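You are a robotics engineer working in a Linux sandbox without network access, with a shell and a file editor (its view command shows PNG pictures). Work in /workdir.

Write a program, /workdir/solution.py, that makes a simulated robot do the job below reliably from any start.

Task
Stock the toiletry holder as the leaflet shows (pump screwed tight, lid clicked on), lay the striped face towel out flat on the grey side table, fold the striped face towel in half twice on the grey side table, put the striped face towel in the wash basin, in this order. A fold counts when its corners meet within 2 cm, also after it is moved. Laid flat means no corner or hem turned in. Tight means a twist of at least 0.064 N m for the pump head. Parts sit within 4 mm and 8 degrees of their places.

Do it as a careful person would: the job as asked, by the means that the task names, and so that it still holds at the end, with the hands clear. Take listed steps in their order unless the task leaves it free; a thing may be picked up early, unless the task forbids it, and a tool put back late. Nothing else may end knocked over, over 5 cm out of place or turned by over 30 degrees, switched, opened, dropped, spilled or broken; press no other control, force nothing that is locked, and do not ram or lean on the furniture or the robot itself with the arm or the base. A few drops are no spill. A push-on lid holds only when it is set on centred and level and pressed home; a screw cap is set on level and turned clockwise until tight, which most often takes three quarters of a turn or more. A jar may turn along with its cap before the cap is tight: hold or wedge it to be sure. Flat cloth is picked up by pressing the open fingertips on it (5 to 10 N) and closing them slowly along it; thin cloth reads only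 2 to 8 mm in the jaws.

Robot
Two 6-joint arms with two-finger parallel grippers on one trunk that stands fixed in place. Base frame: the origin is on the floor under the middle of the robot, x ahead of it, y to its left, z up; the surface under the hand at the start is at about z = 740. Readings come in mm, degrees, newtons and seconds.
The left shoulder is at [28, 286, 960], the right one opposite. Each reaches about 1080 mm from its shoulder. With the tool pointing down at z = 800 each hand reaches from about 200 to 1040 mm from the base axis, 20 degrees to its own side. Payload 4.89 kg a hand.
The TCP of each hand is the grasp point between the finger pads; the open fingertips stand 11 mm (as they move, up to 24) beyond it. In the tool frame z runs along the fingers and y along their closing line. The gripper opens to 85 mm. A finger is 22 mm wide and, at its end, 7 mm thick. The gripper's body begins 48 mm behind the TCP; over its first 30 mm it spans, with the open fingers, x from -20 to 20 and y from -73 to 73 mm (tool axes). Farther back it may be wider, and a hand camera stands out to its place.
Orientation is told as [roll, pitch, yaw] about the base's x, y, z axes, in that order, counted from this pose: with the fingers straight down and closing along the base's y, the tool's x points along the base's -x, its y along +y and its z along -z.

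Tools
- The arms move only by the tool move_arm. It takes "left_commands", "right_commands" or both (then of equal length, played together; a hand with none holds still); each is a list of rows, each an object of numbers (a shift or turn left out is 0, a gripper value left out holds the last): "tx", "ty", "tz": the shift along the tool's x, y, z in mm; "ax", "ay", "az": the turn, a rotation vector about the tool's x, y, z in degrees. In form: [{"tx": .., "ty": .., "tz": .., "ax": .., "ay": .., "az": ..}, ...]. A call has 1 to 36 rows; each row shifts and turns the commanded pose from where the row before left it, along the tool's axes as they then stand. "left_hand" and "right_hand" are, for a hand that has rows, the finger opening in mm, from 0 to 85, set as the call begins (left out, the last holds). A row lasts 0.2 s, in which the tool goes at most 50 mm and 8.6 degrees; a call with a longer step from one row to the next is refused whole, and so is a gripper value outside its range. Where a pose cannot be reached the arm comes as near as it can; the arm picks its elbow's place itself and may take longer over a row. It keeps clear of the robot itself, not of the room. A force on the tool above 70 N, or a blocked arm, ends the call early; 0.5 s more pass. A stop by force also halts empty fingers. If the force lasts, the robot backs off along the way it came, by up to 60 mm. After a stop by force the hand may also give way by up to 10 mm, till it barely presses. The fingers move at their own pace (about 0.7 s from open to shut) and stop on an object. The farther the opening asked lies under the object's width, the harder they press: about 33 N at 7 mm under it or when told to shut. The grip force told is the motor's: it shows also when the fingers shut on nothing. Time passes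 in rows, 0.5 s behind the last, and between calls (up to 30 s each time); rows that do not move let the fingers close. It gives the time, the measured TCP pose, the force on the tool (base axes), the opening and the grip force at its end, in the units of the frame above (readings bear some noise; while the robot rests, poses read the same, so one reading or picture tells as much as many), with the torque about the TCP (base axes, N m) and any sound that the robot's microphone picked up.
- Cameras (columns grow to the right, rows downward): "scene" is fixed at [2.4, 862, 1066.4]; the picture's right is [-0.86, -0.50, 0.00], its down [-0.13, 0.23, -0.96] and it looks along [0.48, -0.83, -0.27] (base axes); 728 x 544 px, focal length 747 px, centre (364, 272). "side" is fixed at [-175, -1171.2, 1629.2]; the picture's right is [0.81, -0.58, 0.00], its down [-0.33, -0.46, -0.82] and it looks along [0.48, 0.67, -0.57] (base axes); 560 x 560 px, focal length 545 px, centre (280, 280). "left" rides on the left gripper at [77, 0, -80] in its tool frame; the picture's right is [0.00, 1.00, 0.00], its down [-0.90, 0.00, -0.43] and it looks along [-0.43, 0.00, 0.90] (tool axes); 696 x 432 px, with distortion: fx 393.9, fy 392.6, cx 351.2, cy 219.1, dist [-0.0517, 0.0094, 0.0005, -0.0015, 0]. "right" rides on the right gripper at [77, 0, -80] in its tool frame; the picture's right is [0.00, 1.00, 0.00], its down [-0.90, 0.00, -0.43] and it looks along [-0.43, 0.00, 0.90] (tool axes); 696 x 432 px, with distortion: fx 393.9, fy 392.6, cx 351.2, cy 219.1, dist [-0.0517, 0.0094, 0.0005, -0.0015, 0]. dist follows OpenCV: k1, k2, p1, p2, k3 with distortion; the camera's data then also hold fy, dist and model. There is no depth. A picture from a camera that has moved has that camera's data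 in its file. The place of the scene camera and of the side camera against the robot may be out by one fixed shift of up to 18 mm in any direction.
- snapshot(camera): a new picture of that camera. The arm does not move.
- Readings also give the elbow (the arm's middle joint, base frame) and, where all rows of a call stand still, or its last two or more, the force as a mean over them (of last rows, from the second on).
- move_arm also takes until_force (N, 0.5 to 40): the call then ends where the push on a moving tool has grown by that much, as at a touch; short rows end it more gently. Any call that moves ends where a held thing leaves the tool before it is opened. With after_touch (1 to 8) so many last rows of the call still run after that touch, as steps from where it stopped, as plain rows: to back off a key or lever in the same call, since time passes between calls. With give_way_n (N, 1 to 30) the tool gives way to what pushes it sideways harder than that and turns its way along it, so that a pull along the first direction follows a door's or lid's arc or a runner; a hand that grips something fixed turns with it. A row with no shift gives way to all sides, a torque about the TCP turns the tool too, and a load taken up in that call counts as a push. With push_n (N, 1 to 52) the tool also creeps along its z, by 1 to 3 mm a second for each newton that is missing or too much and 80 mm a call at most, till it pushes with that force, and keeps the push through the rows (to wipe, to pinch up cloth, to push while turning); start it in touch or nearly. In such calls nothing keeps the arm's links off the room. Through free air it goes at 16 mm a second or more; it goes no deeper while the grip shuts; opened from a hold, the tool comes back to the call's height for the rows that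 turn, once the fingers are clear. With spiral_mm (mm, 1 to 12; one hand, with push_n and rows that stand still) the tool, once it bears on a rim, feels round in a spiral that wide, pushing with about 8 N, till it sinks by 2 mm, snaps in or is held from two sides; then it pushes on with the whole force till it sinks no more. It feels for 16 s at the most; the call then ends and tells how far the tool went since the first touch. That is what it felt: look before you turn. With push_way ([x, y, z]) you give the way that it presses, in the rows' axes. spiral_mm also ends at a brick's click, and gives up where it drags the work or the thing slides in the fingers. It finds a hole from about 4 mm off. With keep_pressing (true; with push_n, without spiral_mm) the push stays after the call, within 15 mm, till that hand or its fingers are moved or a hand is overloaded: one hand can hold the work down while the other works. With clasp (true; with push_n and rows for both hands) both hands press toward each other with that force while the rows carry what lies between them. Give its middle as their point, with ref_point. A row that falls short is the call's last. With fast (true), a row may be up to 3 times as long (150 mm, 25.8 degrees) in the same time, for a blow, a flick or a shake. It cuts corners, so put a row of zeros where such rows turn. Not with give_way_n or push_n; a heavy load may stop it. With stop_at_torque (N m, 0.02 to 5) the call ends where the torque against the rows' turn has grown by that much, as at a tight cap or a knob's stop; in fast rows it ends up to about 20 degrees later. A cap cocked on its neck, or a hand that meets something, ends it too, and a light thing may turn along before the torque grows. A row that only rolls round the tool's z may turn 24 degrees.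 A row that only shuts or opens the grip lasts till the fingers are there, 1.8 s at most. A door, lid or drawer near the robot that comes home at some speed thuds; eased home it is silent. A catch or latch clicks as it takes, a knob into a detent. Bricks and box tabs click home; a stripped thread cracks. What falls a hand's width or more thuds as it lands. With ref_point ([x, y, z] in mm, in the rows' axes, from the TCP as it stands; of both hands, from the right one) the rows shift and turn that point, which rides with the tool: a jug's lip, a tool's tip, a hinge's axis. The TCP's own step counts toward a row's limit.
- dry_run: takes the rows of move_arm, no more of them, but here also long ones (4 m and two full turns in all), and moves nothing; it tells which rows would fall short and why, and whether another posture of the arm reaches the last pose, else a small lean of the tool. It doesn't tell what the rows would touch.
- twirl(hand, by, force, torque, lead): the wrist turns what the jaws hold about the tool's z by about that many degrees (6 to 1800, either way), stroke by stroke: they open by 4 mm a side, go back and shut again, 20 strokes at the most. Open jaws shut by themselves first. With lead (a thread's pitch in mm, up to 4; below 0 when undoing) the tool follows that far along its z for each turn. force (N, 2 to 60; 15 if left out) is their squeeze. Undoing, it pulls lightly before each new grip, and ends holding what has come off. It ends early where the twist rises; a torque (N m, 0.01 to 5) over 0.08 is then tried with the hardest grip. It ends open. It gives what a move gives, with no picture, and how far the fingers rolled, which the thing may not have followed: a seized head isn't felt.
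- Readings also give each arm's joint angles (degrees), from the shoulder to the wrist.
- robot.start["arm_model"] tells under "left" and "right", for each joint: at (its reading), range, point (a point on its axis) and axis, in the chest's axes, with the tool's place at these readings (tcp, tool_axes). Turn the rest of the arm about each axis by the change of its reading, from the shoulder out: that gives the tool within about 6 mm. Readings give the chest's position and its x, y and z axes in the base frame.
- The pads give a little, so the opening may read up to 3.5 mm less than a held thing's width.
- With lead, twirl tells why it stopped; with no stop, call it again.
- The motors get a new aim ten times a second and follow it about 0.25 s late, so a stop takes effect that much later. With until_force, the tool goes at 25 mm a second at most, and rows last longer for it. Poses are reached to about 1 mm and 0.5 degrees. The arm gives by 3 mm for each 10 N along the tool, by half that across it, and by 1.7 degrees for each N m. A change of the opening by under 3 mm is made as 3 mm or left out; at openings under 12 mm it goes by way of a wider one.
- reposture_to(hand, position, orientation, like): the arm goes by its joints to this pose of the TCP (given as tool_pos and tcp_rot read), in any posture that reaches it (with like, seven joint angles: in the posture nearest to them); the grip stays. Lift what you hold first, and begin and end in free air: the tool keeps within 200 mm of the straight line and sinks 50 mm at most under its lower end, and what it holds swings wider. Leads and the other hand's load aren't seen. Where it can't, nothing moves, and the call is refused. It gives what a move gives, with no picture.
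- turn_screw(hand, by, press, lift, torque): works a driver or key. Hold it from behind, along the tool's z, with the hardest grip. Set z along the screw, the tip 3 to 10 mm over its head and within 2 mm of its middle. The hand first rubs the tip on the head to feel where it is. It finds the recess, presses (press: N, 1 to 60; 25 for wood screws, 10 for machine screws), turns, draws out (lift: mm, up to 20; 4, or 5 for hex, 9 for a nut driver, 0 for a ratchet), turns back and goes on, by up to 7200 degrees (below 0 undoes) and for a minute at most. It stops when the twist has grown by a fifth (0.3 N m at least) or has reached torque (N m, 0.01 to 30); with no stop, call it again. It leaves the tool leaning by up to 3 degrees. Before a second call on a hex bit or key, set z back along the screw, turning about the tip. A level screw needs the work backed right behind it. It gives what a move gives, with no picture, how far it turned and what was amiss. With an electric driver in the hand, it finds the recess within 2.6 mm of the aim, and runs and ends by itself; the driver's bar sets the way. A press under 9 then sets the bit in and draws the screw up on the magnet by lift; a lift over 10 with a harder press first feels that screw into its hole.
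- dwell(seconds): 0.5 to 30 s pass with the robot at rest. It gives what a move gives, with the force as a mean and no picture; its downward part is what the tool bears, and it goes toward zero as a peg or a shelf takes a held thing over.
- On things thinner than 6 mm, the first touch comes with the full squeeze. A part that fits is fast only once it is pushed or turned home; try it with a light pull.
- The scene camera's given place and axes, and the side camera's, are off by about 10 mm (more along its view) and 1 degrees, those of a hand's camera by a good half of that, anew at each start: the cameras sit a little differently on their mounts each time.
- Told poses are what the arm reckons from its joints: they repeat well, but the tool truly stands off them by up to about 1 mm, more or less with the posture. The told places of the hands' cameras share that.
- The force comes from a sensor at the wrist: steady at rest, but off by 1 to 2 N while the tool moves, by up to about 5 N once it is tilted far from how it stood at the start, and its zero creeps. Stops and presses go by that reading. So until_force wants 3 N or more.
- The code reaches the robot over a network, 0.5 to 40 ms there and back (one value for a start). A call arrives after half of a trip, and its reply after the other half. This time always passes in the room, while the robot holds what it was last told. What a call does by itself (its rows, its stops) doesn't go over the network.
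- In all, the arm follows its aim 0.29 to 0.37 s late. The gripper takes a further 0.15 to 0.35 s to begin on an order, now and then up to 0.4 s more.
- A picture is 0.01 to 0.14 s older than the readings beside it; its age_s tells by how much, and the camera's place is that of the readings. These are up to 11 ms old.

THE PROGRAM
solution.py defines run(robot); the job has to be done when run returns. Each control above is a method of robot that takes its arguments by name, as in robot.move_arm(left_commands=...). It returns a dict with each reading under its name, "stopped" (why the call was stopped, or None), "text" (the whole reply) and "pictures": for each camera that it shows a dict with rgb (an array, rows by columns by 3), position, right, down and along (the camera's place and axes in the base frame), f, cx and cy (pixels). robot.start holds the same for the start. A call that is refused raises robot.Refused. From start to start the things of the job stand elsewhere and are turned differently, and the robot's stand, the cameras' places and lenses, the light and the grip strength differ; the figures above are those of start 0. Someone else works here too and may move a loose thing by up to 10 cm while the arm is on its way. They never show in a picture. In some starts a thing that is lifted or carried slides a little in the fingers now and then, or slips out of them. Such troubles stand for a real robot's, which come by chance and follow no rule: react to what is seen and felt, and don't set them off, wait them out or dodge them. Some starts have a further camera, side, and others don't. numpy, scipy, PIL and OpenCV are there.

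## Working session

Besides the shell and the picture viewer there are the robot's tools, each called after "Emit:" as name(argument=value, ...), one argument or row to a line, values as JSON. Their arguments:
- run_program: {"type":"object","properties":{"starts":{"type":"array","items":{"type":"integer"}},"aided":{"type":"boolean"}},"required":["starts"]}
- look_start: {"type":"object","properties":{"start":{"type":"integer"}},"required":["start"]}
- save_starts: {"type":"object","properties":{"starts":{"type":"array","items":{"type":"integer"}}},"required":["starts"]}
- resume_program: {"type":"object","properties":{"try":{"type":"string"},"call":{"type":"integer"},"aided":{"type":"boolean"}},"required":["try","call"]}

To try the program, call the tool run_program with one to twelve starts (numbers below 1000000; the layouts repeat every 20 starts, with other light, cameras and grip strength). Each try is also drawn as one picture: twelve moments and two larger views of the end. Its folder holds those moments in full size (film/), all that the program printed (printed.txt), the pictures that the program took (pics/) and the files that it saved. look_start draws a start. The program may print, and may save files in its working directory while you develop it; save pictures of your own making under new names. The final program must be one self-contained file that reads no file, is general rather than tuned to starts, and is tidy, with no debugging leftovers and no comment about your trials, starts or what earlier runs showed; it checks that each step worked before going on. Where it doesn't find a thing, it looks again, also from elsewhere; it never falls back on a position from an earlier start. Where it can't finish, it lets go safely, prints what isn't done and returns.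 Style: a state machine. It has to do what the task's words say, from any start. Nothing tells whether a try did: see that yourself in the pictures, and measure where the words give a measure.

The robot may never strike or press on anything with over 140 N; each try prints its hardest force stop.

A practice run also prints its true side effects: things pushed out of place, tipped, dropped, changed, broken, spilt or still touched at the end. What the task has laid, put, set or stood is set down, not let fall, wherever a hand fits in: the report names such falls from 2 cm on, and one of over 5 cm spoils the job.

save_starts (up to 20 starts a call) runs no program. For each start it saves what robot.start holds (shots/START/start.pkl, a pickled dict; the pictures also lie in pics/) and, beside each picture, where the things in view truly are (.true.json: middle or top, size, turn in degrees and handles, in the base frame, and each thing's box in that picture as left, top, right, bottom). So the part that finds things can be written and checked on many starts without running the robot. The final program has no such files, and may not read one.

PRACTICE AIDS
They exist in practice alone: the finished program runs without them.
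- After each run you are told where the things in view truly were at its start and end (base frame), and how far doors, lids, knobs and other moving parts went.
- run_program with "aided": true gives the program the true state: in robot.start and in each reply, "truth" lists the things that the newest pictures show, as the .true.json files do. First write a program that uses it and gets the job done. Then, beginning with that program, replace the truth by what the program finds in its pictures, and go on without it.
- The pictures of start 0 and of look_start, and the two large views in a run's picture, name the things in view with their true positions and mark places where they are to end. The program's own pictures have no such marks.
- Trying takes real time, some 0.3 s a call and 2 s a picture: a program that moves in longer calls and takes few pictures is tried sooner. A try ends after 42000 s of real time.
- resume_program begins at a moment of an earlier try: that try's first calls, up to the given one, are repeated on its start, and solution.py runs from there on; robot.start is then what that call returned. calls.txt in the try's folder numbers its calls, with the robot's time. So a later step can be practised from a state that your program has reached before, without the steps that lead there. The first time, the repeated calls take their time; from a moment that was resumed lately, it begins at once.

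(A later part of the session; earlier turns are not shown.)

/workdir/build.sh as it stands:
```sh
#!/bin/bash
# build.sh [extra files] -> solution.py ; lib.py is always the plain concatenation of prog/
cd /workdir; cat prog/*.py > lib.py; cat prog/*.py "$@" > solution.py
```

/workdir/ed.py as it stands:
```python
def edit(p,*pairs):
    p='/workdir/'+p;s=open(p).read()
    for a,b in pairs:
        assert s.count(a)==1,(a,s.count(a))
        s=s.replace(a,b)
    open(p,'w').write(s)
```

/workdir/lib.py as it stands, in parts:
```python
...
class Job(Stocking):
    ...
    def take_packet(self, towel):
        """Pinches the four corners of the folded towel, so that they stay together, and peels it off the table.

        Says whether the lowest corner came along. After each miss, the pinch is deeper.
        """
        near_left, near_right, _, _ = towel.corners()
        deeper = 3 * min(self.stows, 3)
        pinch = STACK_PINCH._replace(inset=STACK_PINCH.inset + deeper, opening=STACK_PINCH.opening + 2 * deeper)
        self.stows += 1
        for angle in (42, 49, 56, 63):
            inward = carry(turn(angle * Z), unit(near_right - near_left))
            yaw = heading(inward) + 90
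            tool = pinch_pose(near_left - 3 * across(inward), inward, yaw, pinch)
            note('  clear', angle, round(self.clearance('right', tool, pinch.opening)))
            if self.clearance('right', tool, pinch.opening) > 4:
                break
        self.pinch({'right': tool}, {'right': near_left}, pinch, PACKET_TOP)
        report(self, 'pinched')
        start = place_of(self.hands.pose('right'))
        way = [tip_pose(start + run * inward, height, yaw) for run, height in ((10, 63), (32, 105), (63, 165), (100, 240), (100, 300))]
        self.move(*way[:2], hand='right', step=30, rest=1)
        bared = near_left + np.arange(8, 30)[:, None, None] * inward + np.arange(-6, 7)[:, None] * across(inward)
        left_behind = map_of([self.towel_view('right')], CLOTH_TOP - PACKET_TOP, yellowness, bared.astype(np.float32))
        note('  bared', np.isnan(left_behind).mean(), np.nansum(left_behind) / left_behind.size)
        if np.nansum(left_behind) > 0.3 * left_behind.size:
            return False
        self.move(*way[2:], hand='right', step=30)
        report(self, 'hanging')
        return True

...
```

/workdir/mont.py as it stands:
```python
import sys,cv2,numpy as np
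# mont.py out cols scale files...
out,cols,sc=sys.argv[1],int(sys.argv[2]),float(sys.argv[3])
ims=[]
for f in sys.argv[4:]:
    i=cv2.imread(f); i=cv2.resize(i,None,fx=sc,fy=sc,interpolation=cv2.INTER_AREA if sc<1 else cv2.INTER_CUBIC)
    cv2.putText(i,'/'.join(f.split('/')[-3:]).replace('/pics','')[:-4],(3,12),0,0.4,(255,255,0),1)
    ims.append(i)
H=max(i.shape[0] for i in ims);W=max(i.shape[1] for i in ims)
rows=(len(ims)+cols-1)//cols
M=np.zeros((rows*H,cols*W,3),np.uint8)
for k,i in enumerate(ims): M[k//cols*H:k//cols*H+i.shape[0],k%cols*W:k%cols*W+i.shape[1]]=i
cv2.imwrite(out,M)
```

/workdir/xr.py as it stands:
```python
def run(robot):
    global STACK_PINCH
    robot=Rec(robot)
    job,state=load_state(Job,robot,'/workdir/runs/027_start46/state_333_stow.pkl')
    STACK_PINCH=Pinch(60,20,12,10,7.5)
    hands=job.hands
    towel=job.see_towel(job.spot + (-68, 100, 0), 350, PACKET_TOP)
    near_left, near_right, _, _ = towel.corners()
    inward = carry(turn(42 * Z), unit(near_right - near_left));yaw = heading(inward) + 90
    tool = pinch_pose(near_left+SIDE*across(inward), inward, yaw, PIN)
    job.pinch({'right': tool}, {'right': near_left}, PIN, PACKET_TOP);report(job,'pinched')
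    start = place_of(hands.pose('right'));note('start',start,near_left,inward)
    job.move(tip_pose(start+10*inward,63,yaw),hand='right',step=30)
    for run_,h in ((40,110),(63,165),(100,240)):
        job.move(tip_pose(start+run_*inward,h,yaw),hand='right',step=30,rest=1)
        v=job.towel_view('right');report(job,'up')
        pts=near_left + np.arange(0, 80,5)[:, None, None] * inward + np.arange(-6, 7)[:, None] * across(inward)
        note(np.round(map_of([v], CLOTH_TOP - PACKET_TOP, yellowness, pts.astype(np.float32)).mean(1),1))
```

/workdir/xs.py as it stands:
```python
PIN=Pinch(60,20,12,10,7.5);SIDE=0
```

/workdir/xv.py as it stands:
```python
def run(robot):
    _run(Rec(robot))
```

Emit:
resume_program(
  try="027_start46",
  call=333,
  aided=true,
)

```text
start 46: the program ran to its end; ended at 529 s after 16 calls; force stops 0; side effects: wc towel is still touched; picture: runs/028_start46/film.png
truly, at the start (base frame, mm): toiletry holder middle [610.0, 375.0, 763.0], turned -90.0 degrees; body wash bottle middle [490.0, 455.0, 787.0], turned -90.0 degrees; soap dish middle [490.0, 295.0, 755.0], turned -90.0 degrees; guest soap middle [395.0, 455.0, 757.0], turned -90.0 degrees; sipping beaker middle [388.0, 290.0, 781.0], turned -90.0 degrees; pump head middle [438.0, 391.0, 758.0], turned -67.0 degrees; spout lid middle [347.0, 369.0, 761.0], turned -123.0 degrees; striped face towel middle [536.0, 31.0, 765.0], its own corners [[600.0, 140.0, 743.0], [533.0, -19.0, 742.0], [579.0, -79.0, 743.0], [452.0, 164.0, 746.0]], 28% lying open; grey side table top [660.0, 30.0, 740.0], turned -90.0 degrees; basin top [508.0, -313.0, 744.0], turned -90.0 degrees; green school t-shirt middle [828.0, 394.0, 772.0], its own corners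 (two of the hem, then the upper outer ends) [[749.0, 390.0, 741.0], [821.0, 398.0, 741.0], [877.0, 296.0, 741.0], [773.0, 471.0, 741.0]], the middle of its top edge [912.0, 371.0, 745.0], 20% lying open; pump stand middle [490.0, 381.0, 771.0], turned -90.0 degrees; toiletry board middle [510.0, 375.0, 743.0], turned -90.0 degrees; bed bath leaflet middle [862.0, 46.0, 873.0], turned -82.0 degrees; wash basin middle [508.0, -313.0, 765.0], turned -90.0 degrees
truly, at the end (base frame, mm): toiletry holder middle [610.0, 375.0, 763.0], turned -91.0 degrees; body wash bottle middle [611.0, 455.0, 796.0], turned 177.0 degrees; soap dish middle [610.0, 381.0, 764.0], turned 89.0 degrees; guest soap middle [610.0, 381.0, 778.0], turned -91.0 degrees; sipping beaker middle [610.0, 301.0, 790.0], turned -150.0 degrees; pump head middle [610.0, 459.0, 826.0], turned -167.0 degrees; spout lid middle [610.0, 301.0, 832.0], turned -145.0 degrees; striped face towel middle [494.0, 115.0, 870.0], its own corners [[493.0, 112.0, 991.0], [494.0, 113.0, 996.0], [492.0, 107.0, 1011.0], [453.0, 244.0, 778.0]], 15% lying open; grey side table top [660.0, 30.0, 740.0], turned -90.0 degrees; basin top [507.0, -314.0, 744.0], turned -90.0 degrees; pump stand middle [490.0, 381.0, 771.0], turned -90.0 degrees; toiletry board middle [510.0, 375.0, 743.0], turned -90.0 degrees; bed bath leaflet middle [862.0, 46.0, 873.0], turned -82.0 degrees
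```

```bash
cd /workdir && cat runs/028_start46/notes.txt | cut -c1-200; ls runs/028_start46/pics | tail -12; python mont.py v/a.png 3 0.7 $(ls runs/028_start46/pics/*right.png | tail -3)
```

```text
  towel True 27130.0 [[418.3, 200.4], [408.7, 8.9], [553.4, 11.5], [558.7, 192.2]] 136.2 [145. 197.]
  hover right [2.6 0.7] 3.0
  pressed [(np.float64(8.2), [1.7, -0.1, -0.9])]
  pinched [(7.6, [2.3, 0.4, 6.3])]
  >> pinched    w 7.6 mid [430 187 762] -tip [-7  2 13] | [ 2  0 -3] [2 2 2] [-2 -1 18] [ -3  -2 -16] spread 6 34
start [433.3 189.  772.7] [418.31 200.38 756.  ] [ 0.63 -0.78  0.  ]
  >> up (456,158,121) (457,160,127) (455,153,141) (398,210,12) spread 81 0.25
[1.  1.  1.  1.  1.  1.  1.  1.  1.  1.  1.  1.  1.  0.  0.7 1. ]
  >> up (470,140,176) (471,141,182) (469,135,197) (383,217,12) spread 119 0.24
[1.  1.  1.  1.  1.  1.  1.  1.  1.  0.9 0.4 0.2 0.2 0.5 1.  0. ]
  >> up (493,112,251) (494,113,256) (492,107,271) (449,244,38) spread 144 0.15
[0.  0.  0.  0.  0.  0.  0.  0.1 0.7 0.9 1.  1.  1.  0.9 0.8 0.7]
378_left.json
378_left.png
379_right.json
379_right.png
381_right.json
381_right.png
388_right.json
388_right.png
390_right.json
390_right.png
392_right.json
392_right.png
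```

View /workdir/v/a.png

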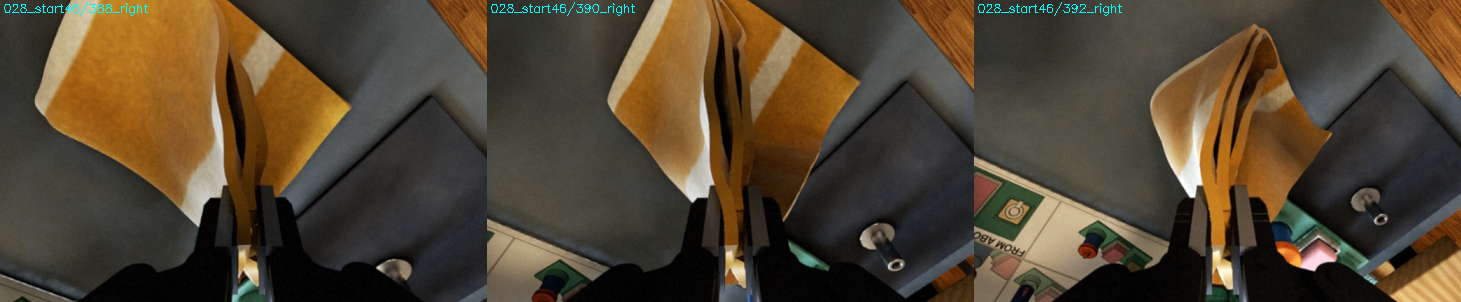

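```bash
cd /workdir && echo "PIN=Pinch(62,22,12,10,7.5);SIDE=-3" > xs.py; ./build.sh dev_tail.py x.py xr.py xs.py
```

```text
(no output)
```

Emit:
resume_program(
  try="027_start46",
  call=333,
  aided=true,
)

```text
start 46: the program ran to its end; ended at 530 s after 16 calls; force stops 0; side effects: wc towel is still touched; picture: runs/029_start46/film.png
truly, at the start (base frame, mm): toiletry holder middle [610.0, 375.0, 763.0], turned -90.0 degrees; body wash bottle middle [490.0, 455.0, 787.0], turned -90.0 degrees; soap dish middle [490.0, 295.0, 755.0], turned -90.0 degrees; guest soap middle [395.0, 455.0, 757.0], turned -90.0 degrees; sipping beaker middle [388.0, 290.0, 781.0], turned -90.0 degrees; pump head middle [438.0, 391.0, 758.0], turned -67.0 degrees; spout lid middle [347.0, 369.0, 761.0], turned -123.0 degrees; striped face towel middle [536.0, 31.0, 765.0], its own corners [[600.0, 140.0, 743.0], [533.0, -19.0, 742.0], [579.0, -79.0, 743.0], [452.0, 164.0, 746.0]], 28% lying open; grey side table top [660.0, 30.0, 740.0], turned -90.0 degrees; basin top [508.0, -313.0, 744.0], turned -90.0 degrees; green school t-shirt middle [828.0, 394.0, 772.0], its own corners (two of the hem, then the upper outer ends) [[749.0, 390.0, 741.0], [821.0, 398.0, 741.0], [877.0, 296.0, 741.0], [773.0, 471.0, 741.0]], the middle of its top edge [912.0, 371.0, 745.0], 20% lying open; pump stand middle [490.0, 381.0, 771.0], turned -90.0 degrees; toiletry board middle [510.0, 375.0, 743.0], turned -90.0 degrees; bed bath leaflet middle [862.0, 46.0, 873.0], turned -82.0 degrees; wash basin middle [508.0, -313.0, 765.0], turned -90.0 degrees
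truly, at the end (base frame, mm): toiletry holder middle [610.0, 375.0, 763.0], turned -91.0 degrees; body wash bottle middle [611.0, 455.0, 796.0], turned 177.0 degrees; soap dish middle [610.0, 381.0, 764.0], turned 89.0 degrees; guest soap middle [610.0, 381.0, 778.0], turned -91.0 degrees; sipping beaker middle [610.0, 301.0, 790.0], turned -150.0 degrees; pump head middle [610.0, 459.0, 826.0], turned -167.0 degrees; spout lid middle [610.0, 301.0, 832.0], turned -145.0 degrees; striped face towel middle [488.0, 112.0, 895.0], its own corners [[495.0, 111.0, 993.0], [496.0, 112.0, 999.0], [489.0, 103.0, 1017.0], [491.0, 108.0, 984.0]], 11% lying open; grey side table top [660.0, 30.0, 740.0], turned -90.0 degrees; basin top [507.0, -314.0, 744.0], turned -90.0 degrees; pump stand middle [490.0, 381.0, 771.0], turned -90.0 degrees; toiletry board middle [510.0, 375.0, 743.0], turned -90.0 degrees; bed bath leaflet middle [862.0, 46.0, 873.0], turned -82.0 degrees
```

```bash
cd /workdir && cat runs/029_start46/notes.txt | cut -c1-200; python mont.py v/a.png 3 0.7 $(ls runs/029_start46/pics/*right.png | tail -3)
```

```text
  towel True 27072.5 [[418.1, 200.3], [408.9, 9.1], [552.8, 11.0], [558.6, 192.0]] 136.4 [145. 197.]
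  hover right [ 3.8 -0.2] 4.0
  pressed [(np.float64(8.7), [0.5, 0.7, -1.1])]
  pinched [(8.8, [1.7, 1.3, 6.7])]
  >> pinched    w 8.8 mid [430 185 765] -tip [-6  3 16] | [ 3  2 -4] [4 3 1] [-6 -2 18] [  0  -3 -14] spread 11 33
start [432.8 185.5 772.8] [418.1  200.31 756.  ] [ 0.63 -0.77  0.  ]
  >> up         w 8.0 mid [455 154 868] -tip [-3  0 18] | [ 2  2 -4] [3 4 0] [-3 -6 18] [ -2   0 -14] spread 11 33
[0.  0.  0.  0.  0.  0.  0.  0.  0.1 1.  1.  1.  0.8 0.  0.1 1. ]
  >> up         w 8.0 mid [470 136 922] -tip [-3  0 18] | [ 2  2 -5] [3 4 0] [-3 -6 19] [ -2   0 -14] spread 11 33
[0.  0.  0.  0.  0.  0.  0.  0.  0.  0.  0.  0.  1.  0.8 1.  1. ]
  >> up         w 8.0 mid [493 108 998] -tip [-3  0 18] | [ 2  2 -5] [3 4 1] [-4 -6 19] [ -2   0 -14] spread 11 33
[0.  0.  0.  0.  0.  0.  0.  0.  0.  0.  0.  0.  0.  0.  0.7 1. ]
```

View /workdir/v/a.png

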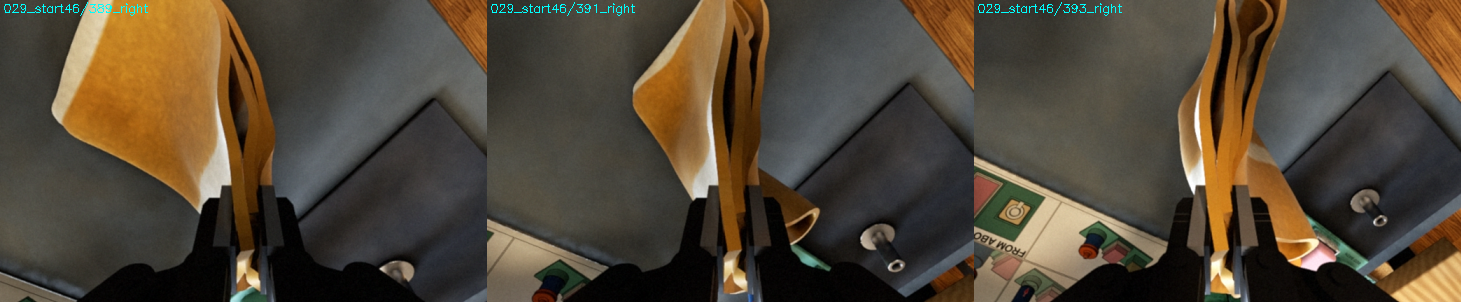

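```bash
cd /workdir && export OMP_NUM_THREADS=1 OPENBLAS_NUM_THREADS=1 && python - <<'E'
from ed import edit
edit('prog/70_towel.py',
("(32, 105)","(40, 110)"),
("np.arange(8, 30)[:, None, None]","np.arange(0, 22)[:, None, None]"))
E
./build.sh dev_tail.py x.py xv.py && python -c "import solution" && python -m pyflakes lib.py 2>/dev/null | head
```

```text
(no output)
```

Emit:
run_program(
  starts=[61,62,63,65,67,68,69,72,73,74,76,77],
  aided=true,
)

```text
start 61: the program ran to its end; ended at 831 s after 545 calls; force stops 0; side effects: none; picture: runs/030_start61/film.png
truly, at the start (base frame, mm): toiletry holder middle [510.0, 225.0, 763.0], turned -90.0 degrees; body wash bottle middle [370.0, 323.0, 787.0], turned 42.0 degrees; soap dish middle [390.0, 145.0, 755.0], turned -90.0 degrees; guest soap middle [287.0, 339.0, 757.0], turned -54.0 degrees; sipping beaker middle [260.0, 106.0, 781.0], turned 82.0 degrees; pump head middle [415.0, 254.0, 764.0], turned 8.0 degrees; spout lid middle [290.0, 224.0, 761.0], turned -90.0 degrees; striped face towel middle [466.0, -134.0, 765.0], its own corners [[530.0, -21.0, 743.0], [462.0, -179.0, 742.0], [507.0, -246.0, 743.0], [373.0, -8.0, 746.0]], 28% lying open; grey side table top [560.0, -120.0, 740.0], turned -90.0 degrees; basin top [471.0, -450.0, 744.0], turned -84.0 degrees; pump stand middle [390.0, 231.0, 771.0], turned -90.0 degrees; toiletry board middle [410.0, 225.0, 743.0], turned -90.0 degrees; green school t-shirt middle [728.0, 245.0, 772.0], its own corners (two of the hem, then the upper outer ends) [[649.0, 240.0, 741.0], [721.0, 248.0, 741.0], [777.0, 146.0, 741.0], [673.0, 322.0, 741.0]], the middle of its top edge [812.0, 222.0, 745.0], 20% lying open; wash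 basin middle [471.0, -450.0, 765.0], turned -84.0 degrees; bed bath leaflet middle [784.0, -130.0, 873.0], turned -87.0 degrees
truly, at the end (base frame, mm): toiletry holder middle [511.0, 225.0, 763.0], turned -90.0 degrees; body wash bottle middle [511.0, 305.0, 796.0], turned 88.0 degrees; soap dish middle [511.0, 230.0, 764.0], turned -90.0 degrees; guest soap middle [511.0, 230.0, 778.0], turned 90.0 degrees; sipping beaker middle [511.0, 151.0, 790.0], turned 53.0 degrees; pump head middle [515.0, 304.0, 826.0], turned 72.0 degrees; spout lid middle [511.0, 151.0, 832.0], turned -99.0 degrees; striped face towel middle [486.0, -427.0, 759.0], its own corners [[590.0, -373.0, 756.0], [586.0, -381.0, 752.0], [573.0, -371.0, 747.0], [585.0, -371.0, 763.0]], 25% lying open; grey side table top [560.0, -120.0, 740.0], turned -90.0 degrees; basin top [477.0, -451.0, 744.0], turned -90.0 degrees; wash basin middle [477.0, -451.0, 765.0], turned -90.0 degrees; pump stand middle [390.0, 231.0, 771.0], turned -90.0 degrees
take: the fingers met something on the way to the pump
The job is done.

start 62: the program ran to its end; ended at 563 s after 374 calls; force stops 0; side effects: none; picture: runs/030_start62/film.png
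truly, at the start (base frame, mm): toiletry holder middle [570.0, 323.0, 763.0], turned -95.0 degrees; body wash bottle middle [471.0, 436.0, 787.0], turned -109.0 degrees; soap dish middle [444.0, 253.0, 755.0], turned -95.0 degrees; guest soap middle [299.0, 435.0, 755.0], turned -22.0 degrees; sipping beaker middle [320.0, 240.0, 781.0], turned -166.0 degrees; pump head middle [437.0, 318.0, 765.0], turned -29.0 degrees; spout lid middle [316.0, 326.0, 761.0], turned -112.0 degrees; striped face towel middle [499.0, -30.0, 765.0], its own corners [[581.0, 46.0, 743.0], [495.0, -81.0, 742.0], [531.0, -145.0, 743.0], [419.0, 98.0, 746.0]], 28% lying open; grey side table top [610.0, -20.0, 740.0], turned -90.0 degrees; basin top [490.0, -395.0, 744.0], turned -90.0 degrees; bed bath leaflet middle [775.0, -18.0, 873.0], turned -85.0 degrees; green school t-shirt middle [778.0, 344.0, 772.0], its own corners (two of the hem, then the upper outer ends) [[699.0, 340.0, 741.0], [771.0, 348.0, 741.0], [827.0, 246.0, 741.0], [723.0, 421.0, 741.0]], the middle of its top edge [862.0, 321.0, 745.0], 20% lying open; pump stand middle [451.0, 339.0, 771.0], turned -95.0 degrees; toiletry board middle [470.0, 331.0, 743.0], turned -95.0 degrees; wash basin middle [490.0, -395.0, 765.0], turned -90.0 degrees
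truly, at the end (base frame, mm): toiletry holder middle [570.0, 325.0, 763.0], turned -96.0 degrees; body wash bottle middle [578.0, 404.0, 796.0], turned 172.0 degrees; soap dish middle [570.0, 330.0, 764.0], turned -96.0 degrees; guest soap middle [570.0, 330.0, 778.0], turned 84.0 degrees; sipping beaker middle [563.0, 251.0, 790.0], turned 143.0 degrees; pump head middle [574.0, 405.0, 826.0], turned -101.0 degrees; spout lid middle [563.0, 251.0, 832.0], turned -125.0 degrees; striped face towel middle [472.0, -403.0, 757.0], its own corners [[379.0, -470.0, 756.0], [369.0, -456.0, 765.0], [380.0, -464.0, 775.0], [381.0, -463.0, 751.0]], 26% lying open; grey side table top [610.0, -20.0, 740.0], turned -90.0 degrees; basin top [490.0, -395.0, 744.0], turned -90.0 degrees; wash basin middle [490.0, -395.0, 765.0], turned -90.0 degrees; pump stand middle [451.0, 339.0, 771.0], turned -95.0 degrees; toiletry board middle [471.0, 332.0, 743.0], turned -95.0 degrees
The job is done.

start 63: the program ran to its end; ended at 606 s after 373 calls; force stops 0; side effects: none; picture: runs/030_start63/film.png
truly, at the start (base frame, mm): toiletry holder middle [656.0, 205.0, 761.0], turned -93.0 degrees; body wash bottle middle [496.0, 388.0, 787.0], turned -75.0 degrees; soap dish middle [512.0, 211.0, 755.0], turned 76.0 degrees; guest soap middle [357.0, 162.0, 757.0], turned -19.0 degrees; sipping beaker middle [623.0, 374.0, 781.0], turned -122.0 degrees; pump head middle [520.0, 305.0, 758.0], turned -162.0 degrees; spout lid middle [354.0, 286.0, 761.0], turned 141.0 degrees; striped face towel middle [568.0, -63.0, 765.0], its own corners [[642.0, 39.0, 743.0], [569.0, -107.0, 742.0], [618.0, -165.0, 746.0], [507.0, 82.0, 746.0]], 28% lying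 open; grey side table top [660.0, -70.0, 740.0], turned -90.0 degrees; basin top [511.0, -422.0, 744.0], turned -89.0 degrees; pump stand middle [488.0, 289.0, 771.0], turned -91.0 degrees; toiletry board middle [508.0, 282.0, 743.0], turned -91.0 degrees; wash basin middle [511.0, -422.0, 765.0], turned -89.0 degrees; green school t-shirt middle [828.0, 294.0, 772.0], its own corners (two of the hem, then the upper outer ends) [[749.0, 290.0, 741.0], [821.0, 298.0, 741.0], [877.0, 196.0, 741.0], [773.0, 371.0, 741.0]], the middle of its top edge [912.0, 271.0, 745.0], 20% lying open; bed bath leaflet middle [861.0, -43.0, 873.0], turned -93.0 degrees
truly, at the end (base frame, mm): toiletry holder middle [644.0, 203.0, 762.0], turned -97.0 degrees; body wash bottle middle [653.0, 283.0, 796.0], turned -97.0 degrees; soap dish middle [645.0, 208.0, 762.0], turned -96.0 degrees; guest soap middle [646.0, 207.0, 776.0], turned 84.0 degrees; sipping beaker middle [637.0, 129.0, 787.0], turned 163.0 degrees; pump head middle [655.0, 286.0, 826.0], turned 156.0 degrees; spout lid middle [637.0, 129.0, 828.0], turned 122.0 degrees; striped face towel middle [496.0, -419.0, 756.0], its own corners [[409.0, -493.0, 756.0], [412.0, -492.0, 762.0], [413.0, -496.0, 767.0], [410.0, -497.0, 751.0]], 27% lying open; grey side table top [660.0, -70.0, 740.0], turned -90.0 degrees; basin top [512.0, -421.0, 744.0], turned -90.0 degrees; wash basin middle [512.0, -421.0, 765.0], turned -90.0 degrees; pump stand middle [488.0, 289.0, 771.0], turned -91.0 degrees; toiletry board middle [508.0, 282.0, 743.0], turned -91.0 degrees
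take: the hand was stopped: stopped in row 4 (left hand): the held thing left the tool; the commanded pose is now the measured one
The job is done.

start 65: the program ran to its end; ended at 550 s after 355 calls; force stops 0; side effects: none; picture: runs/030_start65/film.png
truly, at the start (base frame, mm): toiletry holder middle [614.0, 356.0, 763.0], turned 101.0 degrees; body wash bottle middle [505.0, 463.0, 787.0], turned -63.0 degrees; soap dish middle [490.0, 295.0, 755.0], turned -90.0 degrees; guest soap middle [426.0, 485.0, 757.0], turned 171.0 degrees; sipping beaker middle [388.0, 290.0, 781.0], turned -90.0 degrees; pump head middle [484.0, 381.0, 785.0], turned -90.0 degrees; spout lid middle [402.0, 372.0, 761.0], turned -90.0 degrees; striped face towel middle [544.0, 32.0, 765.0], its own corners [[618.0, 129.0, 743.0], [541.0, -15.0, 742.0], [577.0, -83.0, 743.0], [463.0, 169.0, 746.0]], 28% lying open; grey side table top [660.0, 30.0, 740.0], turned -90.0 degrees; basin top [512.0, -315.0, 744.0], turned -79.0 degrees; pump stand middle [490.0, 381.0, 771.0], turned -90.0 degrees; toiletry board middle [510.0, 375.0, 743.0], turned -90.0 degrees; wash basin middle [512.0, -315.0, 765.0], turned -79.0 degrees; green school t-shirt middle [828.0, 394.0, 772.0], its own corners (two of the hem, then the upper outer ends) [[749.0, 390.0, 741.0], [821.0, 398.0, 741.0], [877.0, 296.0, 741.0], [773.0, 471.0, 741.0]], the middle of its top edge [912.0, 371.0, 745.0], 20% lying open; bed bath leaflet middle [890.0, 25.0, 873.0], turned -92.0 degrees; spiral notebook middle [845.0, 700.0, 783.0], turned -180.0 degrees
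truly, at the end (base frame, mm): toiletry holder middle [608.0, 356.0, 763.0], turned 104.0 degrees; body wash bottle middle [627.0, 278.0, 796.0], turned -77.0 degrees; soap dish middle [608.0, 351.0, 764.0], turned -76.0 degrees; guest soap middle [609.0, 352.0, 778.0], turned 105.0 degrees; sipping beaker middle [590.0, 428.0, 790.0], turned -131.0 degrees; pump head middle [623.0, 279.0, 826.0], turned -106.0 degrees; spout lid middle [590.0, 428.0, 832.0], turned -83.0 degrees; striped face towel middle [502.0, -323.0, 756.0], its own corners [[413.0, -394.0, 753.0], [413.0, -389.0, 760.0], [416.0, -390.0, 766.0], [405.0, -397.0, 749.0]], 26% lying open; grey side table top [660.0, 30.0, 740.0], turned -90.0 degrees; basin top [520.0, -315.0, 744.0], turned -90.0 degrees; wash basin middle [520.0, -315.0, 765.0], turned -90.0 degrees; pump stand middle [491.0, 381.0, 771.0], turned -90.0 degrees; toiletry board middle [511.0, 375.0, 743.0], turned -90.0 degrees
The job is done.

start 67: the program ran to its end; ended at 619 s after 409 calls; force stops 0; side effects: none; picture: runs/030_start67/film.png
truly, at the start (base frame, mm): toiletry holder middle [603.0, 315.0, 762.0], turned 84.0 degrees; body wash bottle middle [478.0, 372.0, 787.0], turned -170.0 degrees; soap dish middle [490.0, 195.0, 755.0], turned -90.0 degrees; guest soap middle [378.0, 392.0, 757.0], turned -84.0 degrees; sipping beaker middle [337.0, 178.0, 779.0], turned 29.0 degrees; pump head middle [463.0, 285.0, 765.0], turned 145.0 degrees; spout lid middle [402.0, 275.0, 761.0], turned -176.0 degrees; striped face towel middle [532.0, -88.0, 765.0], its own corners [[589.0, 22.0, 743.0], [528.0, -136.0, 742.0], [576.0, -199.0, 743.0], [443.0, 39.0, 746.0]], 28% lying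 open; grey side table top [660.0, -70.0, 740.0], turned -90.0 degrees; basin top [563.0, -416.0, 744.0], turned -95.0 degrees; pump stand middle [490.0, 281.0, 771.0], turned -90.0 degrees; toiletry board middle [510.0, 275.0, 743.0], turned -90.0 degrees; bed bath leaflet middle [879.0, -57.0, 873.0], turned -89.0 degrees; wash basin middle [563.0, -416.0, 765.0], turned -95.0 degrees; green school t-shirt middle [828.0, 295.0, 772.0], its own corners (two of the hem, then the upper outer ends) [[749.0, 290.0, 741.0], [821.0, 298.0, 741.0], [877.0, 196.0, 741.0], [773.0, 372.0, 741.0]], the middle of its top edge [912.0, 272.0, 745.0], 20% lying open
truly, at the end (base frame, mm): toiletry holder middle [603.0, 316.0, 762.0], turned 83.0 degrees; body wash bottle middle [594.0, 237.0, 796.0], turned 171.0 degrees; soap dish middle [602.0, 310.0, 763.0], turned -97.0 degrees; guest soap middle [601.0, 312.0, 777.0], turned -97.0 degrees; sipping beaker middle [611.0, 390.0, 787.0], turned 14.0 degrees; pump head middle [594.0, 241.0, 826.0], turned -178.0 degrees; spout lid middle [611.0, 391.0, 829.0], turned -160.0 degrees; striped face towel middle [570.0, -416.0, 756.0], its own corners [[663.0, -350.0, 755.0], [673.0, -353.0, 761.0], [660.0, -341.0, 768.0], [655.0, -355.0, 748.0]], 27% lying open; grey side table top [660.0, -70.0, 740.0], turned -90.0 degrees; basin top [556.0, -416.0, 744.0], turned -90.0 degrees; wash basin middle [556.0, -416.0, 765.0], turned -90.0 degrees; pump stand middle [490.0, 281.0, 771.0], turned -90.0 degrees; toiletry board middle [510.0, 275.0, 743.0], turned -90.0 degrees
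truly, parts that move: art kit box left front ear turns from 90 (shut) to 0 (open) degrees: -0 at the start, -0 to -0 on the way, -0 at the end; art kit box left back ear turns from 90 (shut) to 0 (open) degrees: 0 at the start, 0 to 0 on the way, 0 at the end; art kit box left lid wing turns from 90 (shut) to 0 (open) degrees: 0 at the start, 0 to 0 on the way, 0 at the end
The job is done.

start 68: the program ran to its end; ended at 519 s after 331 calls; force stops 0; side effects: none; picture: runs/030_start68/film.png
truly, at the start (base frame, mm): toiletry holder middle [613.0, 282.0, 763.0], turned -88.0 degrees; body wash bottle middle [517.0, 375.0, 787.0], turned 35.0 degrees; soap dish middle [495.0, 198.0, 755.0], turned -88.0 degrees; guest soap middle [401.0, 383.0, 757.0], turned 13.0 degrees; sipping beaker middle [396.0, 145.0, 779.0], turned 19.0 degrees; pump head middle [526.0, 290.0, 758.0], turned 113.0 degrees; spout lid middle [393.0, 274.0, 761.0], turned -88.0 degrees; striped face towel middle [541.0, -73.0, 765.0], its own corners [[612.0, 32.0, 743.0], [535.0, -119.0, 742.0], [580.0, -183.0, 743.0], [452.0, 58.0, 746.0]], 27% lying open; grey side table top [660.0, -70.0, 740.0], turned -90.0 degrees; basin top [525.0, -393.0, 744.0], turned -80.0 degrees; pump stand middle [493.0, 284.0, 771.0], turned -88.0 degrees; toiletry board middle [513.0, 279.0, 743.0], turned -88.0 degrees; green school t-shirt middle [828.0, 294.0, 772.0], its own corners (two of the hem, then the upper outer ends) [[749.0, 290.0, 741.0], [821.0, 298.0, 741.0], [877.0, 196.0, 741.0], [773.0, 371.0, 741.0]], the middle of its top edge [912.0, 271.0, 745.0], 20% lying open; wash basin middle [525.0, -393.0, 765.0], turned -80.0 degrees; bed bath leaflet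 middle [889.0, -51.0, 873.0], turned -90.0 degrees
truly, at the end (base frame, mm): toiletry holder middle [613.0, 282.0, 763.0], turned -88.0 degrees; body wash bottle middle [611.0, 362.0, 796.0], turned -1.0 degrees; soap dish middle [613.0, 287.0, 764.0], turned -89.0 degrees; guest soap middle [613.0, 288.0, 778.0], turned -88.0 degrees; sipping beaker middle [616.0, 209.0, 790.0], turned 39.0 degrees; pump head middle [612.0, 366.0, 826.0], turned 164.0 degrees; spout lid middle [616.0, 209.0, 832.0], turned -95.0 degrees; striped face towel middle [525.0, -401.0, 756.0], its own corners [[437.0, -470.0, 753.0], [425.0, -467.0, 757.0], [429.0, -470.0, 763.0], [445.0, -475.0, 747.0]], 25% lying open; grey side table top [660.0, -70.0, 740.0], turned -90.0 degrees; basin top [534.0, -393.0, 744.0], turned -90.0 degrees; wash basin middle [534.0, -393.0, 765.0], turned -90.0 degrees; pump stand middle [493.0, 284.0, 771.0], turned -88.0 degrees; toiletry board middle [513.0, 279.0, 743.0], turned -88.0 degrees
The job is done.

start 69: the program ran to its end; ended at 541 s after 345 calls; force stops 0; side effects: none; picture: runs/030_start69/film.png
truly, at the start (base frame, mm): toiletry holder middle [639.0, 380.0, 763.0], turned -88.0 degrees; body wash bottle middle [468.0, 482.0, 787.0], turned -178.0 degrees; soap dish middle [522.0, 295.0, 755.0], turned -88.0 degrees; guest soap middle [379.0, 462.0, 757.0], turned 21.0 degrees; sipping beaker middle [384.0, 289.0, 781.0], turned 29.0 degrees; pump head middle [553.0, 361.0, 760.0], turned -22.0 degrees; spout lid middle [419.0, 370.0, 761.0], turned -88.0 degrees; striped face towel middle [563.0, -5.0, 765.0], its own corners [[621.0, 104.0, 743.0], [559.0, -53.0, 742.0], [606.0, -117.0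, 743.0], [475.0, 127.0, 746.0]], 28% lying open; grey side table top [660.0, 30.0, 740.0], turned -90.0 degrees; basin top [565.0, -318.0, 744.0], turned -85.0 degrees; pump stand middle [519.0, 381.0, 771.0], turned -88.0 degrees; bed bath leaflet middle [845.0, 35.0, 873.0], turned -85.0 degrees; toiletry board middle [539.0, 376.0, 743.0], turned -88.0 degrees; wash basin middle [565.0, -318.0, 765.0], turned -85.0 degrees
truly, at the end (base frame, mm): toiletry holder middle [640.0, 380.0, 763.0], turned -88.0 degrees; body wash bottle middle [636.0, 460.0, 796.0], turned 90.0 degrees; soap dish middle [639.0, 386.0, 764.0], turned -88.0 degrees; guest soap middle [638.0, 385.0, 778.0], turned 92.0 degrees; sipping beaker middle [642.0, 305.0, 790.0], turned -29.0 degrees; pump head middle [640.0, 458.0, 826.0], turned 62.0 degrees; spout lid middle [642.0, 305.0, 832.0], turned -94.0 degrees; striped face towel middle [584.0, -314.0, 756.0], its own corners [[677.0, -249.0, 753.0], [680.0, -247.0, 758.0], [675.0, -239.0, 762.0], [673.0, -248.0, 747.0]], 27% lying open; grey side table top [660.0, 30.0, 740.0], turned -90.0 degrees; basin top [571.0, -318.0, 744.0], turned -90.0 degrees; wash basin middle [571.0, -318.0, 765.0], turned -90.0 degrees; pump stand middle [519.0, 381.0, 771.0], turned -88.0 degrees; toiletry board middle [539.0, 376.0, 743.0], turned -88.0 degrees
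take: the dish is not where it was
The job is done.

start 72: the program ran to its end; ended at 611 s after 387 calls; force stops 0; side effects: none; picture: runs/030_start72/film.png
truly, at the start (base frame, mm): toiletry holder middle [571.0, 325.0, 763.0], turned -91.0 degrees; body wash bottle middle [489.0, 439.0, 787.0], turned 81.0 degrees; soap dish middle [450.0, 247.0, 755.0], turned -91.0 degrees; guest soap middle [357.0, 408.0, 757.0], turned -91.0 degrees; sipping beaker middle [348.0, 243.0, 781.0], turned -91.0 degrees; pump head middle [442.0, 298.0, 764.0], turned -162.0 degrees; spout lid middle [351.0, 327.0, 761.0], turned -91.0 degrees; striped face towel middle [504.0, -15.0, 764.0], its own corners [[574.0, 92.0, 743.0], [497.0, -60.0, 742.0], [531.0, -130.0, 743.0], [420.0, 105.0, 746.0]], 27% lying open; grey side table top [610.0, -20.0, 740.0], turned -90.0 degrees; basin top [523.0, -365.0, 744.0], turned -92.0 degrees; bed bath leaflet middle [791.0, -10.0, 873.0], turned -95.0 degrees; green school t-shirt middle [778.0, 344.0, 772.0], its own corners (two of the hem, then the upper outer ends) [[699.0, 340.0, 741.0], [771.0, 348.0, 741.0], [827.0, 246.0, 741.0], [723.0, 421.0, 741.0]], the middle of its top edge [862.0, 321.0, 745.0], 20% lying open; wash basin middle [523.0, -365.0, 765.0], turned -92.0 degrees; pump stand middle [451.0, 333.0, 771.0], turned -91.0 degrees; toiletry board middle [471.0, 326.0, 743.0], turned -91.0 degrees
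truly, at the end (base frame, mm): toiletry holder middle [573.0, 325.0, 763.0], turned -92.0 degrees; body wash bottle middle [575.0, 405.0, 796.0], turned -4.0 degrees; soap dish middle [573.0, 330.0, 764.0], turned 89.0 degrees; guest soap middle [574.0, 330.0, 778.0], turned -91.0 degrees; sipping beaker middle [571.0, 250.0, 790.0], turned -145.0 degrees; pump head middle [572.0, 405.0, 826.0], turned -92.0 degrees; spout lid middle [571.0, 250.0, 832.0], turned -110.0 degrees; striped face towel middle [529.0, -355.0, 757.0], its own corners [[621.0, -295.0, 753.0], [631.0, -289.0, 755.0], [624.0, -284.0, 762.0], [614.0, -293.0, 747.0]], 26% lying open; grey side table top [610.0, -20.0, 740.0], turned -90.0 degrees; basin top [521.0, -365.0, 744.0], turned -90.0 degrees; wash basin middle [521.0, -365.0, 765.0], turned -90.0 degrees; pump stand middle [451.0, 332.0, 771.0], turned -91.0 degrees; toiletry board middle [471.0, 326.0, 743.0], turned -91.0 degrees
seat: the hand was stopped: out of reach
take: the soap is not where it was
The job is done.

start 73: the program ran to its end; ended at 790 s after 489 calls; force stops 0; side effects: none; picture: runs/030_start73/film.png
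truly, at the start (base frame, mm): toiletry holder middle [560.0, 325.0, 763.0], turned -90.0 degrees; body wash bottle middle [471.0, 473.0, 785.0], turned 151.0 degrees; soap dish middle [440.0, 245.0, 755.0], turned -90.0 degrees; guest soap middle [349.0, 443.0, 757.0], turned 76.0 degrees; sipping beaker middle [329.0, 221.0, 781.0], turned 31.0 degrees; pump head middle [409.0, 298.0, 758.0], turned -103.0 degrees; spout lid middle [340.0, 324.0, 761.0], turned -90.0 degrees; striped face towel middle [473.0, -53.0, 764.0], its own corners [[536.0, 54.0, 743.0], [471.0, -98.0, 742.0], [516.0, -160.0, 743.0], [382.0, 72.0, 746.0]], 28% lying open; grey side table top [610.0, -20.0, 740.0], turned -90.0 degrees; basin top [516.0, -360.0, 744.0], turned -100.0 degrees; pump stand middle [440.0, 331.0, 771.0], turned -90.0 degrees; toiletry board middle [460.0, 325.0, 743.0], turned -90.0 degrees; green school t-shirt middle [778.0, 344.0, 772.0], its own corners (two of the hem, then the upper outer ends) [[699.0, 340.0, 741.0], [771.0, 348.0, 741.0], [827.0, 246.0, 741.0], [723.0, 421.0, 741.0]], the middle of its top edge [862.0, 321.0, 745.0], 20% lying open; bed bath leaflet middle [813.0, -27.0, 873.0], turned -87.0 degrees; wash basin middle [516.0, -360.0, 765.0], turned -100.0 degrees; spiral notebook middle [795.0, 650.0, 783.0], turned -180.0 degrees
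truly, at the end (base frame, mm): toiletry holder middle [565.0, 326.0, 763.0], turned -93.0 degrees; body wash bottle middle [569.0, 406.0, 796.0], turned 85.0 degrees; soap dish middle [566.0, 332.0, 764.0], turned 87.0 degrees; guest soap middle [566.0, 332.0, 778.0], turned 88.0 degrees; sipping beaker middle [562.0, 253.0, 790.0], turned -10.0 degrees; pump head middle [570.0, 410.0, 826.0], turned 159.0 degrees; spout lid middle [562.0, 253.0, 832.0], turned -105.0 degrees; striped face towel middle [496.0, -362.0, 756.0], its own corners [[417.0, -432.0, 747.0], [411.0, -442.0, 762.0], [408.0, -440.0, 754.0], [407.0, -434.0, 751.0]], 27% lying open; grey side table top [610.0, -20.0, 740.0], turned -90.0 degrees; basin top [509.0, -360.0, 744.0], turned -90.0 degrees; wash basin middle [509.0, -360.0, 765.0], turned -90.0 degrees; pump stand middle [440.0, 331.0, 771.0], turned -90.0 degrees; toiletry board middle [460.0, 325.0, 743.0], turned -90.0 degrees
truly, parts that move: art kit box left back ear turns from 90 (shut) to 0 (open) degrees: 0 at the start, 0 to 0 on the way, 0 at the end; art kit box left lid wing turns from 90 (shut) to 0 (open) degrees: 0 at the start, 0 to 0 on the way, 0 at the end
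take: the dish is not where it was
spread: the fingers did not catch the cloth
The job is done.

start 74: the program ran to its end; ended at 2199 s after 1353 calls; force stops 4, the hardest at 84 N; side effects: wc basin was pushed out of place; picture: runs/030_start74/film.png
truly, at the start (base frame, mm): toiletry holder middle [683.0, 307.0, 762.0], turned 74.0 degrees; body wash bottle middle [575.0, 476.0, 787.0], turned 5.0 degrees; soap dish middle [523.0, 303.0, 755.0], turned 11.0 degrees; guest soap middle [458.0, 478.0, 757.0], turned -93.0 degrees; sipping beaker middle [417.0, 265.0, 781.0], turned -90.0 degrees; pump head middle [564.0, 443.0, 767.0], turned 73.0 degrees; spout lid middle [416.0, 384.0, 761.0], turned 121.0 degrees; striped face towel middle [595.0, 9.0, 765.0], its own corners [[658.0, 120.0, 743.0], [591.0, -39.0, 742.0], [633.0, -103.0, 743.0], [502.0, 137.0, 746.0]], 28% lying open; grey side table top [710.0, 30.0, 740.0], turned -90.0 degrees; basin top [571.0, -324.0, 744.0], turned -93.0 degrees; pump stand middle [540.0, 381.0, 771.0], turned -90.0 degrees; toiletry board middle [560.0, 375.0, 743.0], turned -90.0 degrees; wash basin middle [571.0, -324.0, 765.0], turned -93.0 degrees; green school t-shirt middle [878.0, 394.0, 772.0], its own corners (two of the hem, then the upper outer ends) [[799.0, 390.0, 741.0], [871.0, 398.0, 741.0], [927.0, 296.0, 741.0], [823.0, 471.0, 741.0]], the middle of its top edge [962.0, 371.0, 745.0], 20% lying open; bed bath leaflet middle [919.0, 28.0, 873.0], turned -89.0 degrees
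truly, at the end (base frame, mm): toiletry holder middle [683.0, 307.0, 762.0], turned 74.0 degrees; body wash bottle middle [660.0, 229.0, 793.0], turned -18.0 degrees; soap dish middle [682.0, 302.0, 762.0], turned -106.0 degrees; guest soap middle [682.0, 301.0, 776.0], turned -106.0 degrees; sipping beaker middle [704.0, 378.0, 790.0], turned -131.0 degrees; pump head middle [658.0, 232.0, 823.0], turned -149.0 degrees; spout lid middle [704.0, 377.0, 831.0], turned 108.0 degrees; striped face towel middle [544.0, 60.0, 760.0], its own corners [[626.0, -99.0, 743.0], [587.0, 72.0, 744.0], [601.0, 100.0, 743.0], [561.0, -57.0, 743.0]], 25% lying open; grey side table top [710.0, 30.0, 740.0], turned -90.0 degrees; basin top [516.0, -341.0, 744.0], turned -89.0 degrees; pump stand middle [540.0, 381.0, 771.0], turned -90.0 degrees; wash basin middle [516.0, -341.0, 765.0], turned -89.0 degrees; toiletry board middle [560.0, 375.0, 743.0], turned -90.0 degrees
truly, parts that move: art kit box left side turns from 90 (shut) to 0 (open) degrees: 0 at the start, 0 to 0 on the way, 0 at the end; art kit box left front ear turns from 90 (shut) to 0 (open) degrees: -0 at the start, -0 to -0 on the way, -0 at the end; art kit box left back ear turns from 90 (shut) to 0 (open) degrees: 0 at the start, 0 to 0 on the way, 0 at the end; art kit box left lid wing turns from 90 (shut) to 0 (open) degrees: 0 at the start, 0 to 0 on the way, 0 at the end
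fold_short: the fingers did not catch the cloth
fold_short: the fingers did not catch the cloth
fold_short: the fingers did not catch the cloth
fold_short: the fingers did not catch the cloth
fold_short: the fingers did not catch the cloth
fold_short: the fingers did not catch the cloth
fold_short: the fingers did not catch the cloth
fold_short: the fingers did not catch the cloth
fold_short: the fingers did not catch the cloth
fold_short: the fingers did not catch the cloth
spread: the fingers did not catch the cloth
spread: the fingers did not catch the cloth
fold_short: the fingers did not catch the cloth
spread: the fingers did not catch the cloth
Not done: the towel is not laid out flat; the towel is not folded once; the towel is not folded twice; the towel is not put in the basin.

start 76: the program ran to its end; ended at 544 s after 350 calls; force stops 0; side effects: none; picture: runs/030_start76/film.png
truly, at the start (base frame, mm): toiletry holder middle [590.0, 376.0, 763.0], turned -108.0 degrees; body wash bottle middle [420.0, 485.0, 787.0], turned 127.0 degrees; soap dish middle [440.0, 295.0, 755.0], turned -90.0 degrees; guest soap middle [308.0, 462.0, 757.0], turned -118.0 degrees; sipping beaker middle [313.0, 243.0, 779.0], turned -72.0 degrees; pump head middle [428.0, 357.0, 763.0], turned -32.0 degrees; spout lid middle [340.0, 374.0, 761.0], turned -90.0 degrees; striped face towel middle [483.0, 27.0, 764.0], its own corners [[543.0, 140.0, 743.0], [479.0, -20.0, 742.0], [521.0, -87.0, 743.0], [397.0, 157.0, 746.0]], 29% lying open; grey side table top [610.0, 30.0, 740.0], turned -90.0 degrees; basin top [587.0, -338.0, 744.0], turned -91.0 degrees; bed bath leaflet middle [741.0, 19.0, 873.0], turned -89.0 degrees; pump stand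 middle [440.0, 381.0, 771.0], turned -90.0 degrees; toiletry board middle [460.0, 375.0, 743.0], turned -90.0 degrees; green school t-shirt middle [778.0, 394.0, 772.0], its own corners (two of the hem, then the upper outer ends) [[699.0, 390.0, 741.0], [771.0, 398.0, 741.0], [827.0, 296.0, 741.0], [723.0, 471.0, 741.0]], the middle of its top edge [862.0, 371.0, 745.0], 20% lying open; wash basin middle [587.0, -338.0, 765.0], turned -91.0 degrees
truly, at the end (base frame, mm): toiletry holder middle [588.0, 377.0, 763.0], turned -110.0 degrees; body wash bottle middle [615.0, 452.0, 796.0], turned 69.0 degrees; soap dish middle [591.0, 382.0, 764.0], turned -110.0 degrees; guest soap middle [591.0, 382.0, 778.0], turned -110.0 degrees; sipping beaker middle [563.0, 306.0, 790.0], turned -109.0 degrees; pump head middle [615.0, 456.0, 826.0], turned -171.0 degrees; spout lid middle [563.0, 306.0, 832.0], turned -109.0 degrees; striped face towel middle [565.0, -339.0, 757.0], its own corners [[478.0, -410.0, 753.0], [471.0, -401.0, 759.0], [471.0, -406.0, 765.0], [480.0, -410.0, 748.0]], 26% lying open; grey side table top [610.0, 30.0, 740.0], turned -90.0 degrees; basin top [585.0, -338.0, 744.0], turned -90.0 degrees; wash basin middle [585.0, -338.0, 765.0], turned -90.0 degrees; pump stand middle [440.0, 381.0, 771.0], turned -90.0 degrees; toiletry board middle [460.0, 375.0, 743.0], turned -90.0 degrees; bed bath leaflet middle [741.0, 19.0, 873.0], turned -89.0 degrees
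truly, parts that move: art kit box left front ear turns from 90 (shut) to 0 (open) degrees: -0 at the start, -0 to -0 on the way, -0 at the end
The job is done.

start 77: the program ran to its end; ended at 521 s after 336 calls; force stops 0; side effects: none; picture: runs/030_start77/film.png
truly, at the start (base frame, mm): toiletry holder middle [660.0, 325.0, 763.0], turned -90.0 degrees; body wash bottle middle [529.0, 428.0, 787.0], turned -156.0 degrees; soap dish middle [531.0, 262.0, 755.0], turned 92.0 degrees; guest soap middle [424.0, 410.0, 757.0], turned 147.0 degrees; sipping beaker middle [403.0, 223.0, 781.0], turned 80.0 degrees; pump head middle [534.0, 331.0, 785.0], turned -90.0 degrees; spout lid middle [422.0, 323.0, 761.0], turned -107.0 degrees; striped face towel middle [615.0, -49.0, 765.0], its own corners [[678.0, 63.0, 743.0], [612.0, -96.0, 742.0], [653.0, -161.0, 743.0], [522.0, 79.0, 746.0]], 28% lying open; grey side table top [710.0, -20.0, 740.0], turned -90.0 degrees; basin top [601.0, -377.0, 744.0], turned -94.0 degrees; pump stand middle [540.0, 331.0, 771.0], turned -90.0 degrees; toiletry board middle [560.0, 325.0, 743.0], turned -90.0 degrees; wash basin middle [601.0, -377.0, 765.0], turned -94.0 degrees; bed bath leaflet middle [850.0, -9.0, 873.0], turned -88.0 degrees; green school t-shirt middle [878.0, 344.0, 772.0], its own corners (two of the hem, then the upper outer ends) [[799.0, 340.0, 741.0], [871.0, 348.0, 741.0], [927.0, 246.0, 741.0], [823.0, 421.0, 741.0]], the middle of its top edge [962.0, 321.0, 745.0], 20% lying open
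truly, at the end (base frame, mm): toiletry holder middle [657.0, 326.0, 763.0], turned -91.0 degrees; body wash bottle middle [659.0, 406.0, 796.0], turned 178.0 degrees; soap dish middle [657.0, 331.0, 764.0], turned 89.0 degrees; guest soap middle [659.0, 331.0, 778.0], turned 88.0 degrees; sipping beaker middle [656.0, 253.0, 790.0], turned 37.0 degrees; pump head middle [656.0, 406.0, 826.0], turned -91.0 degrees; spout lid middle [656.0, 253.0, 832.0], turned -115.0 degrees; striped face towel middle [603.0, -365.0, 756.0], its own corners [[699.0, -299.0, 753.0], [705.0, -302.0, 760.0], [690.0, -294.0, 763.0], [690.0, -298.0, 747.0]], 26% lying open; grey side table top [710.0, -20.0, 740.0], turned -90.0 degrees; basin top [595.0, -378.0, 744.0], turned -90.0 degrees; wash basin middle [595.0, -378.0, 765.0], turned -90.0 degrees; pump stand middle [540.0, 331.0, 771.0], turned -90.0 degrees; toiletry board middle [560.0, 325.0, 743.0], turned -90.0 degrees
The job is done.
```

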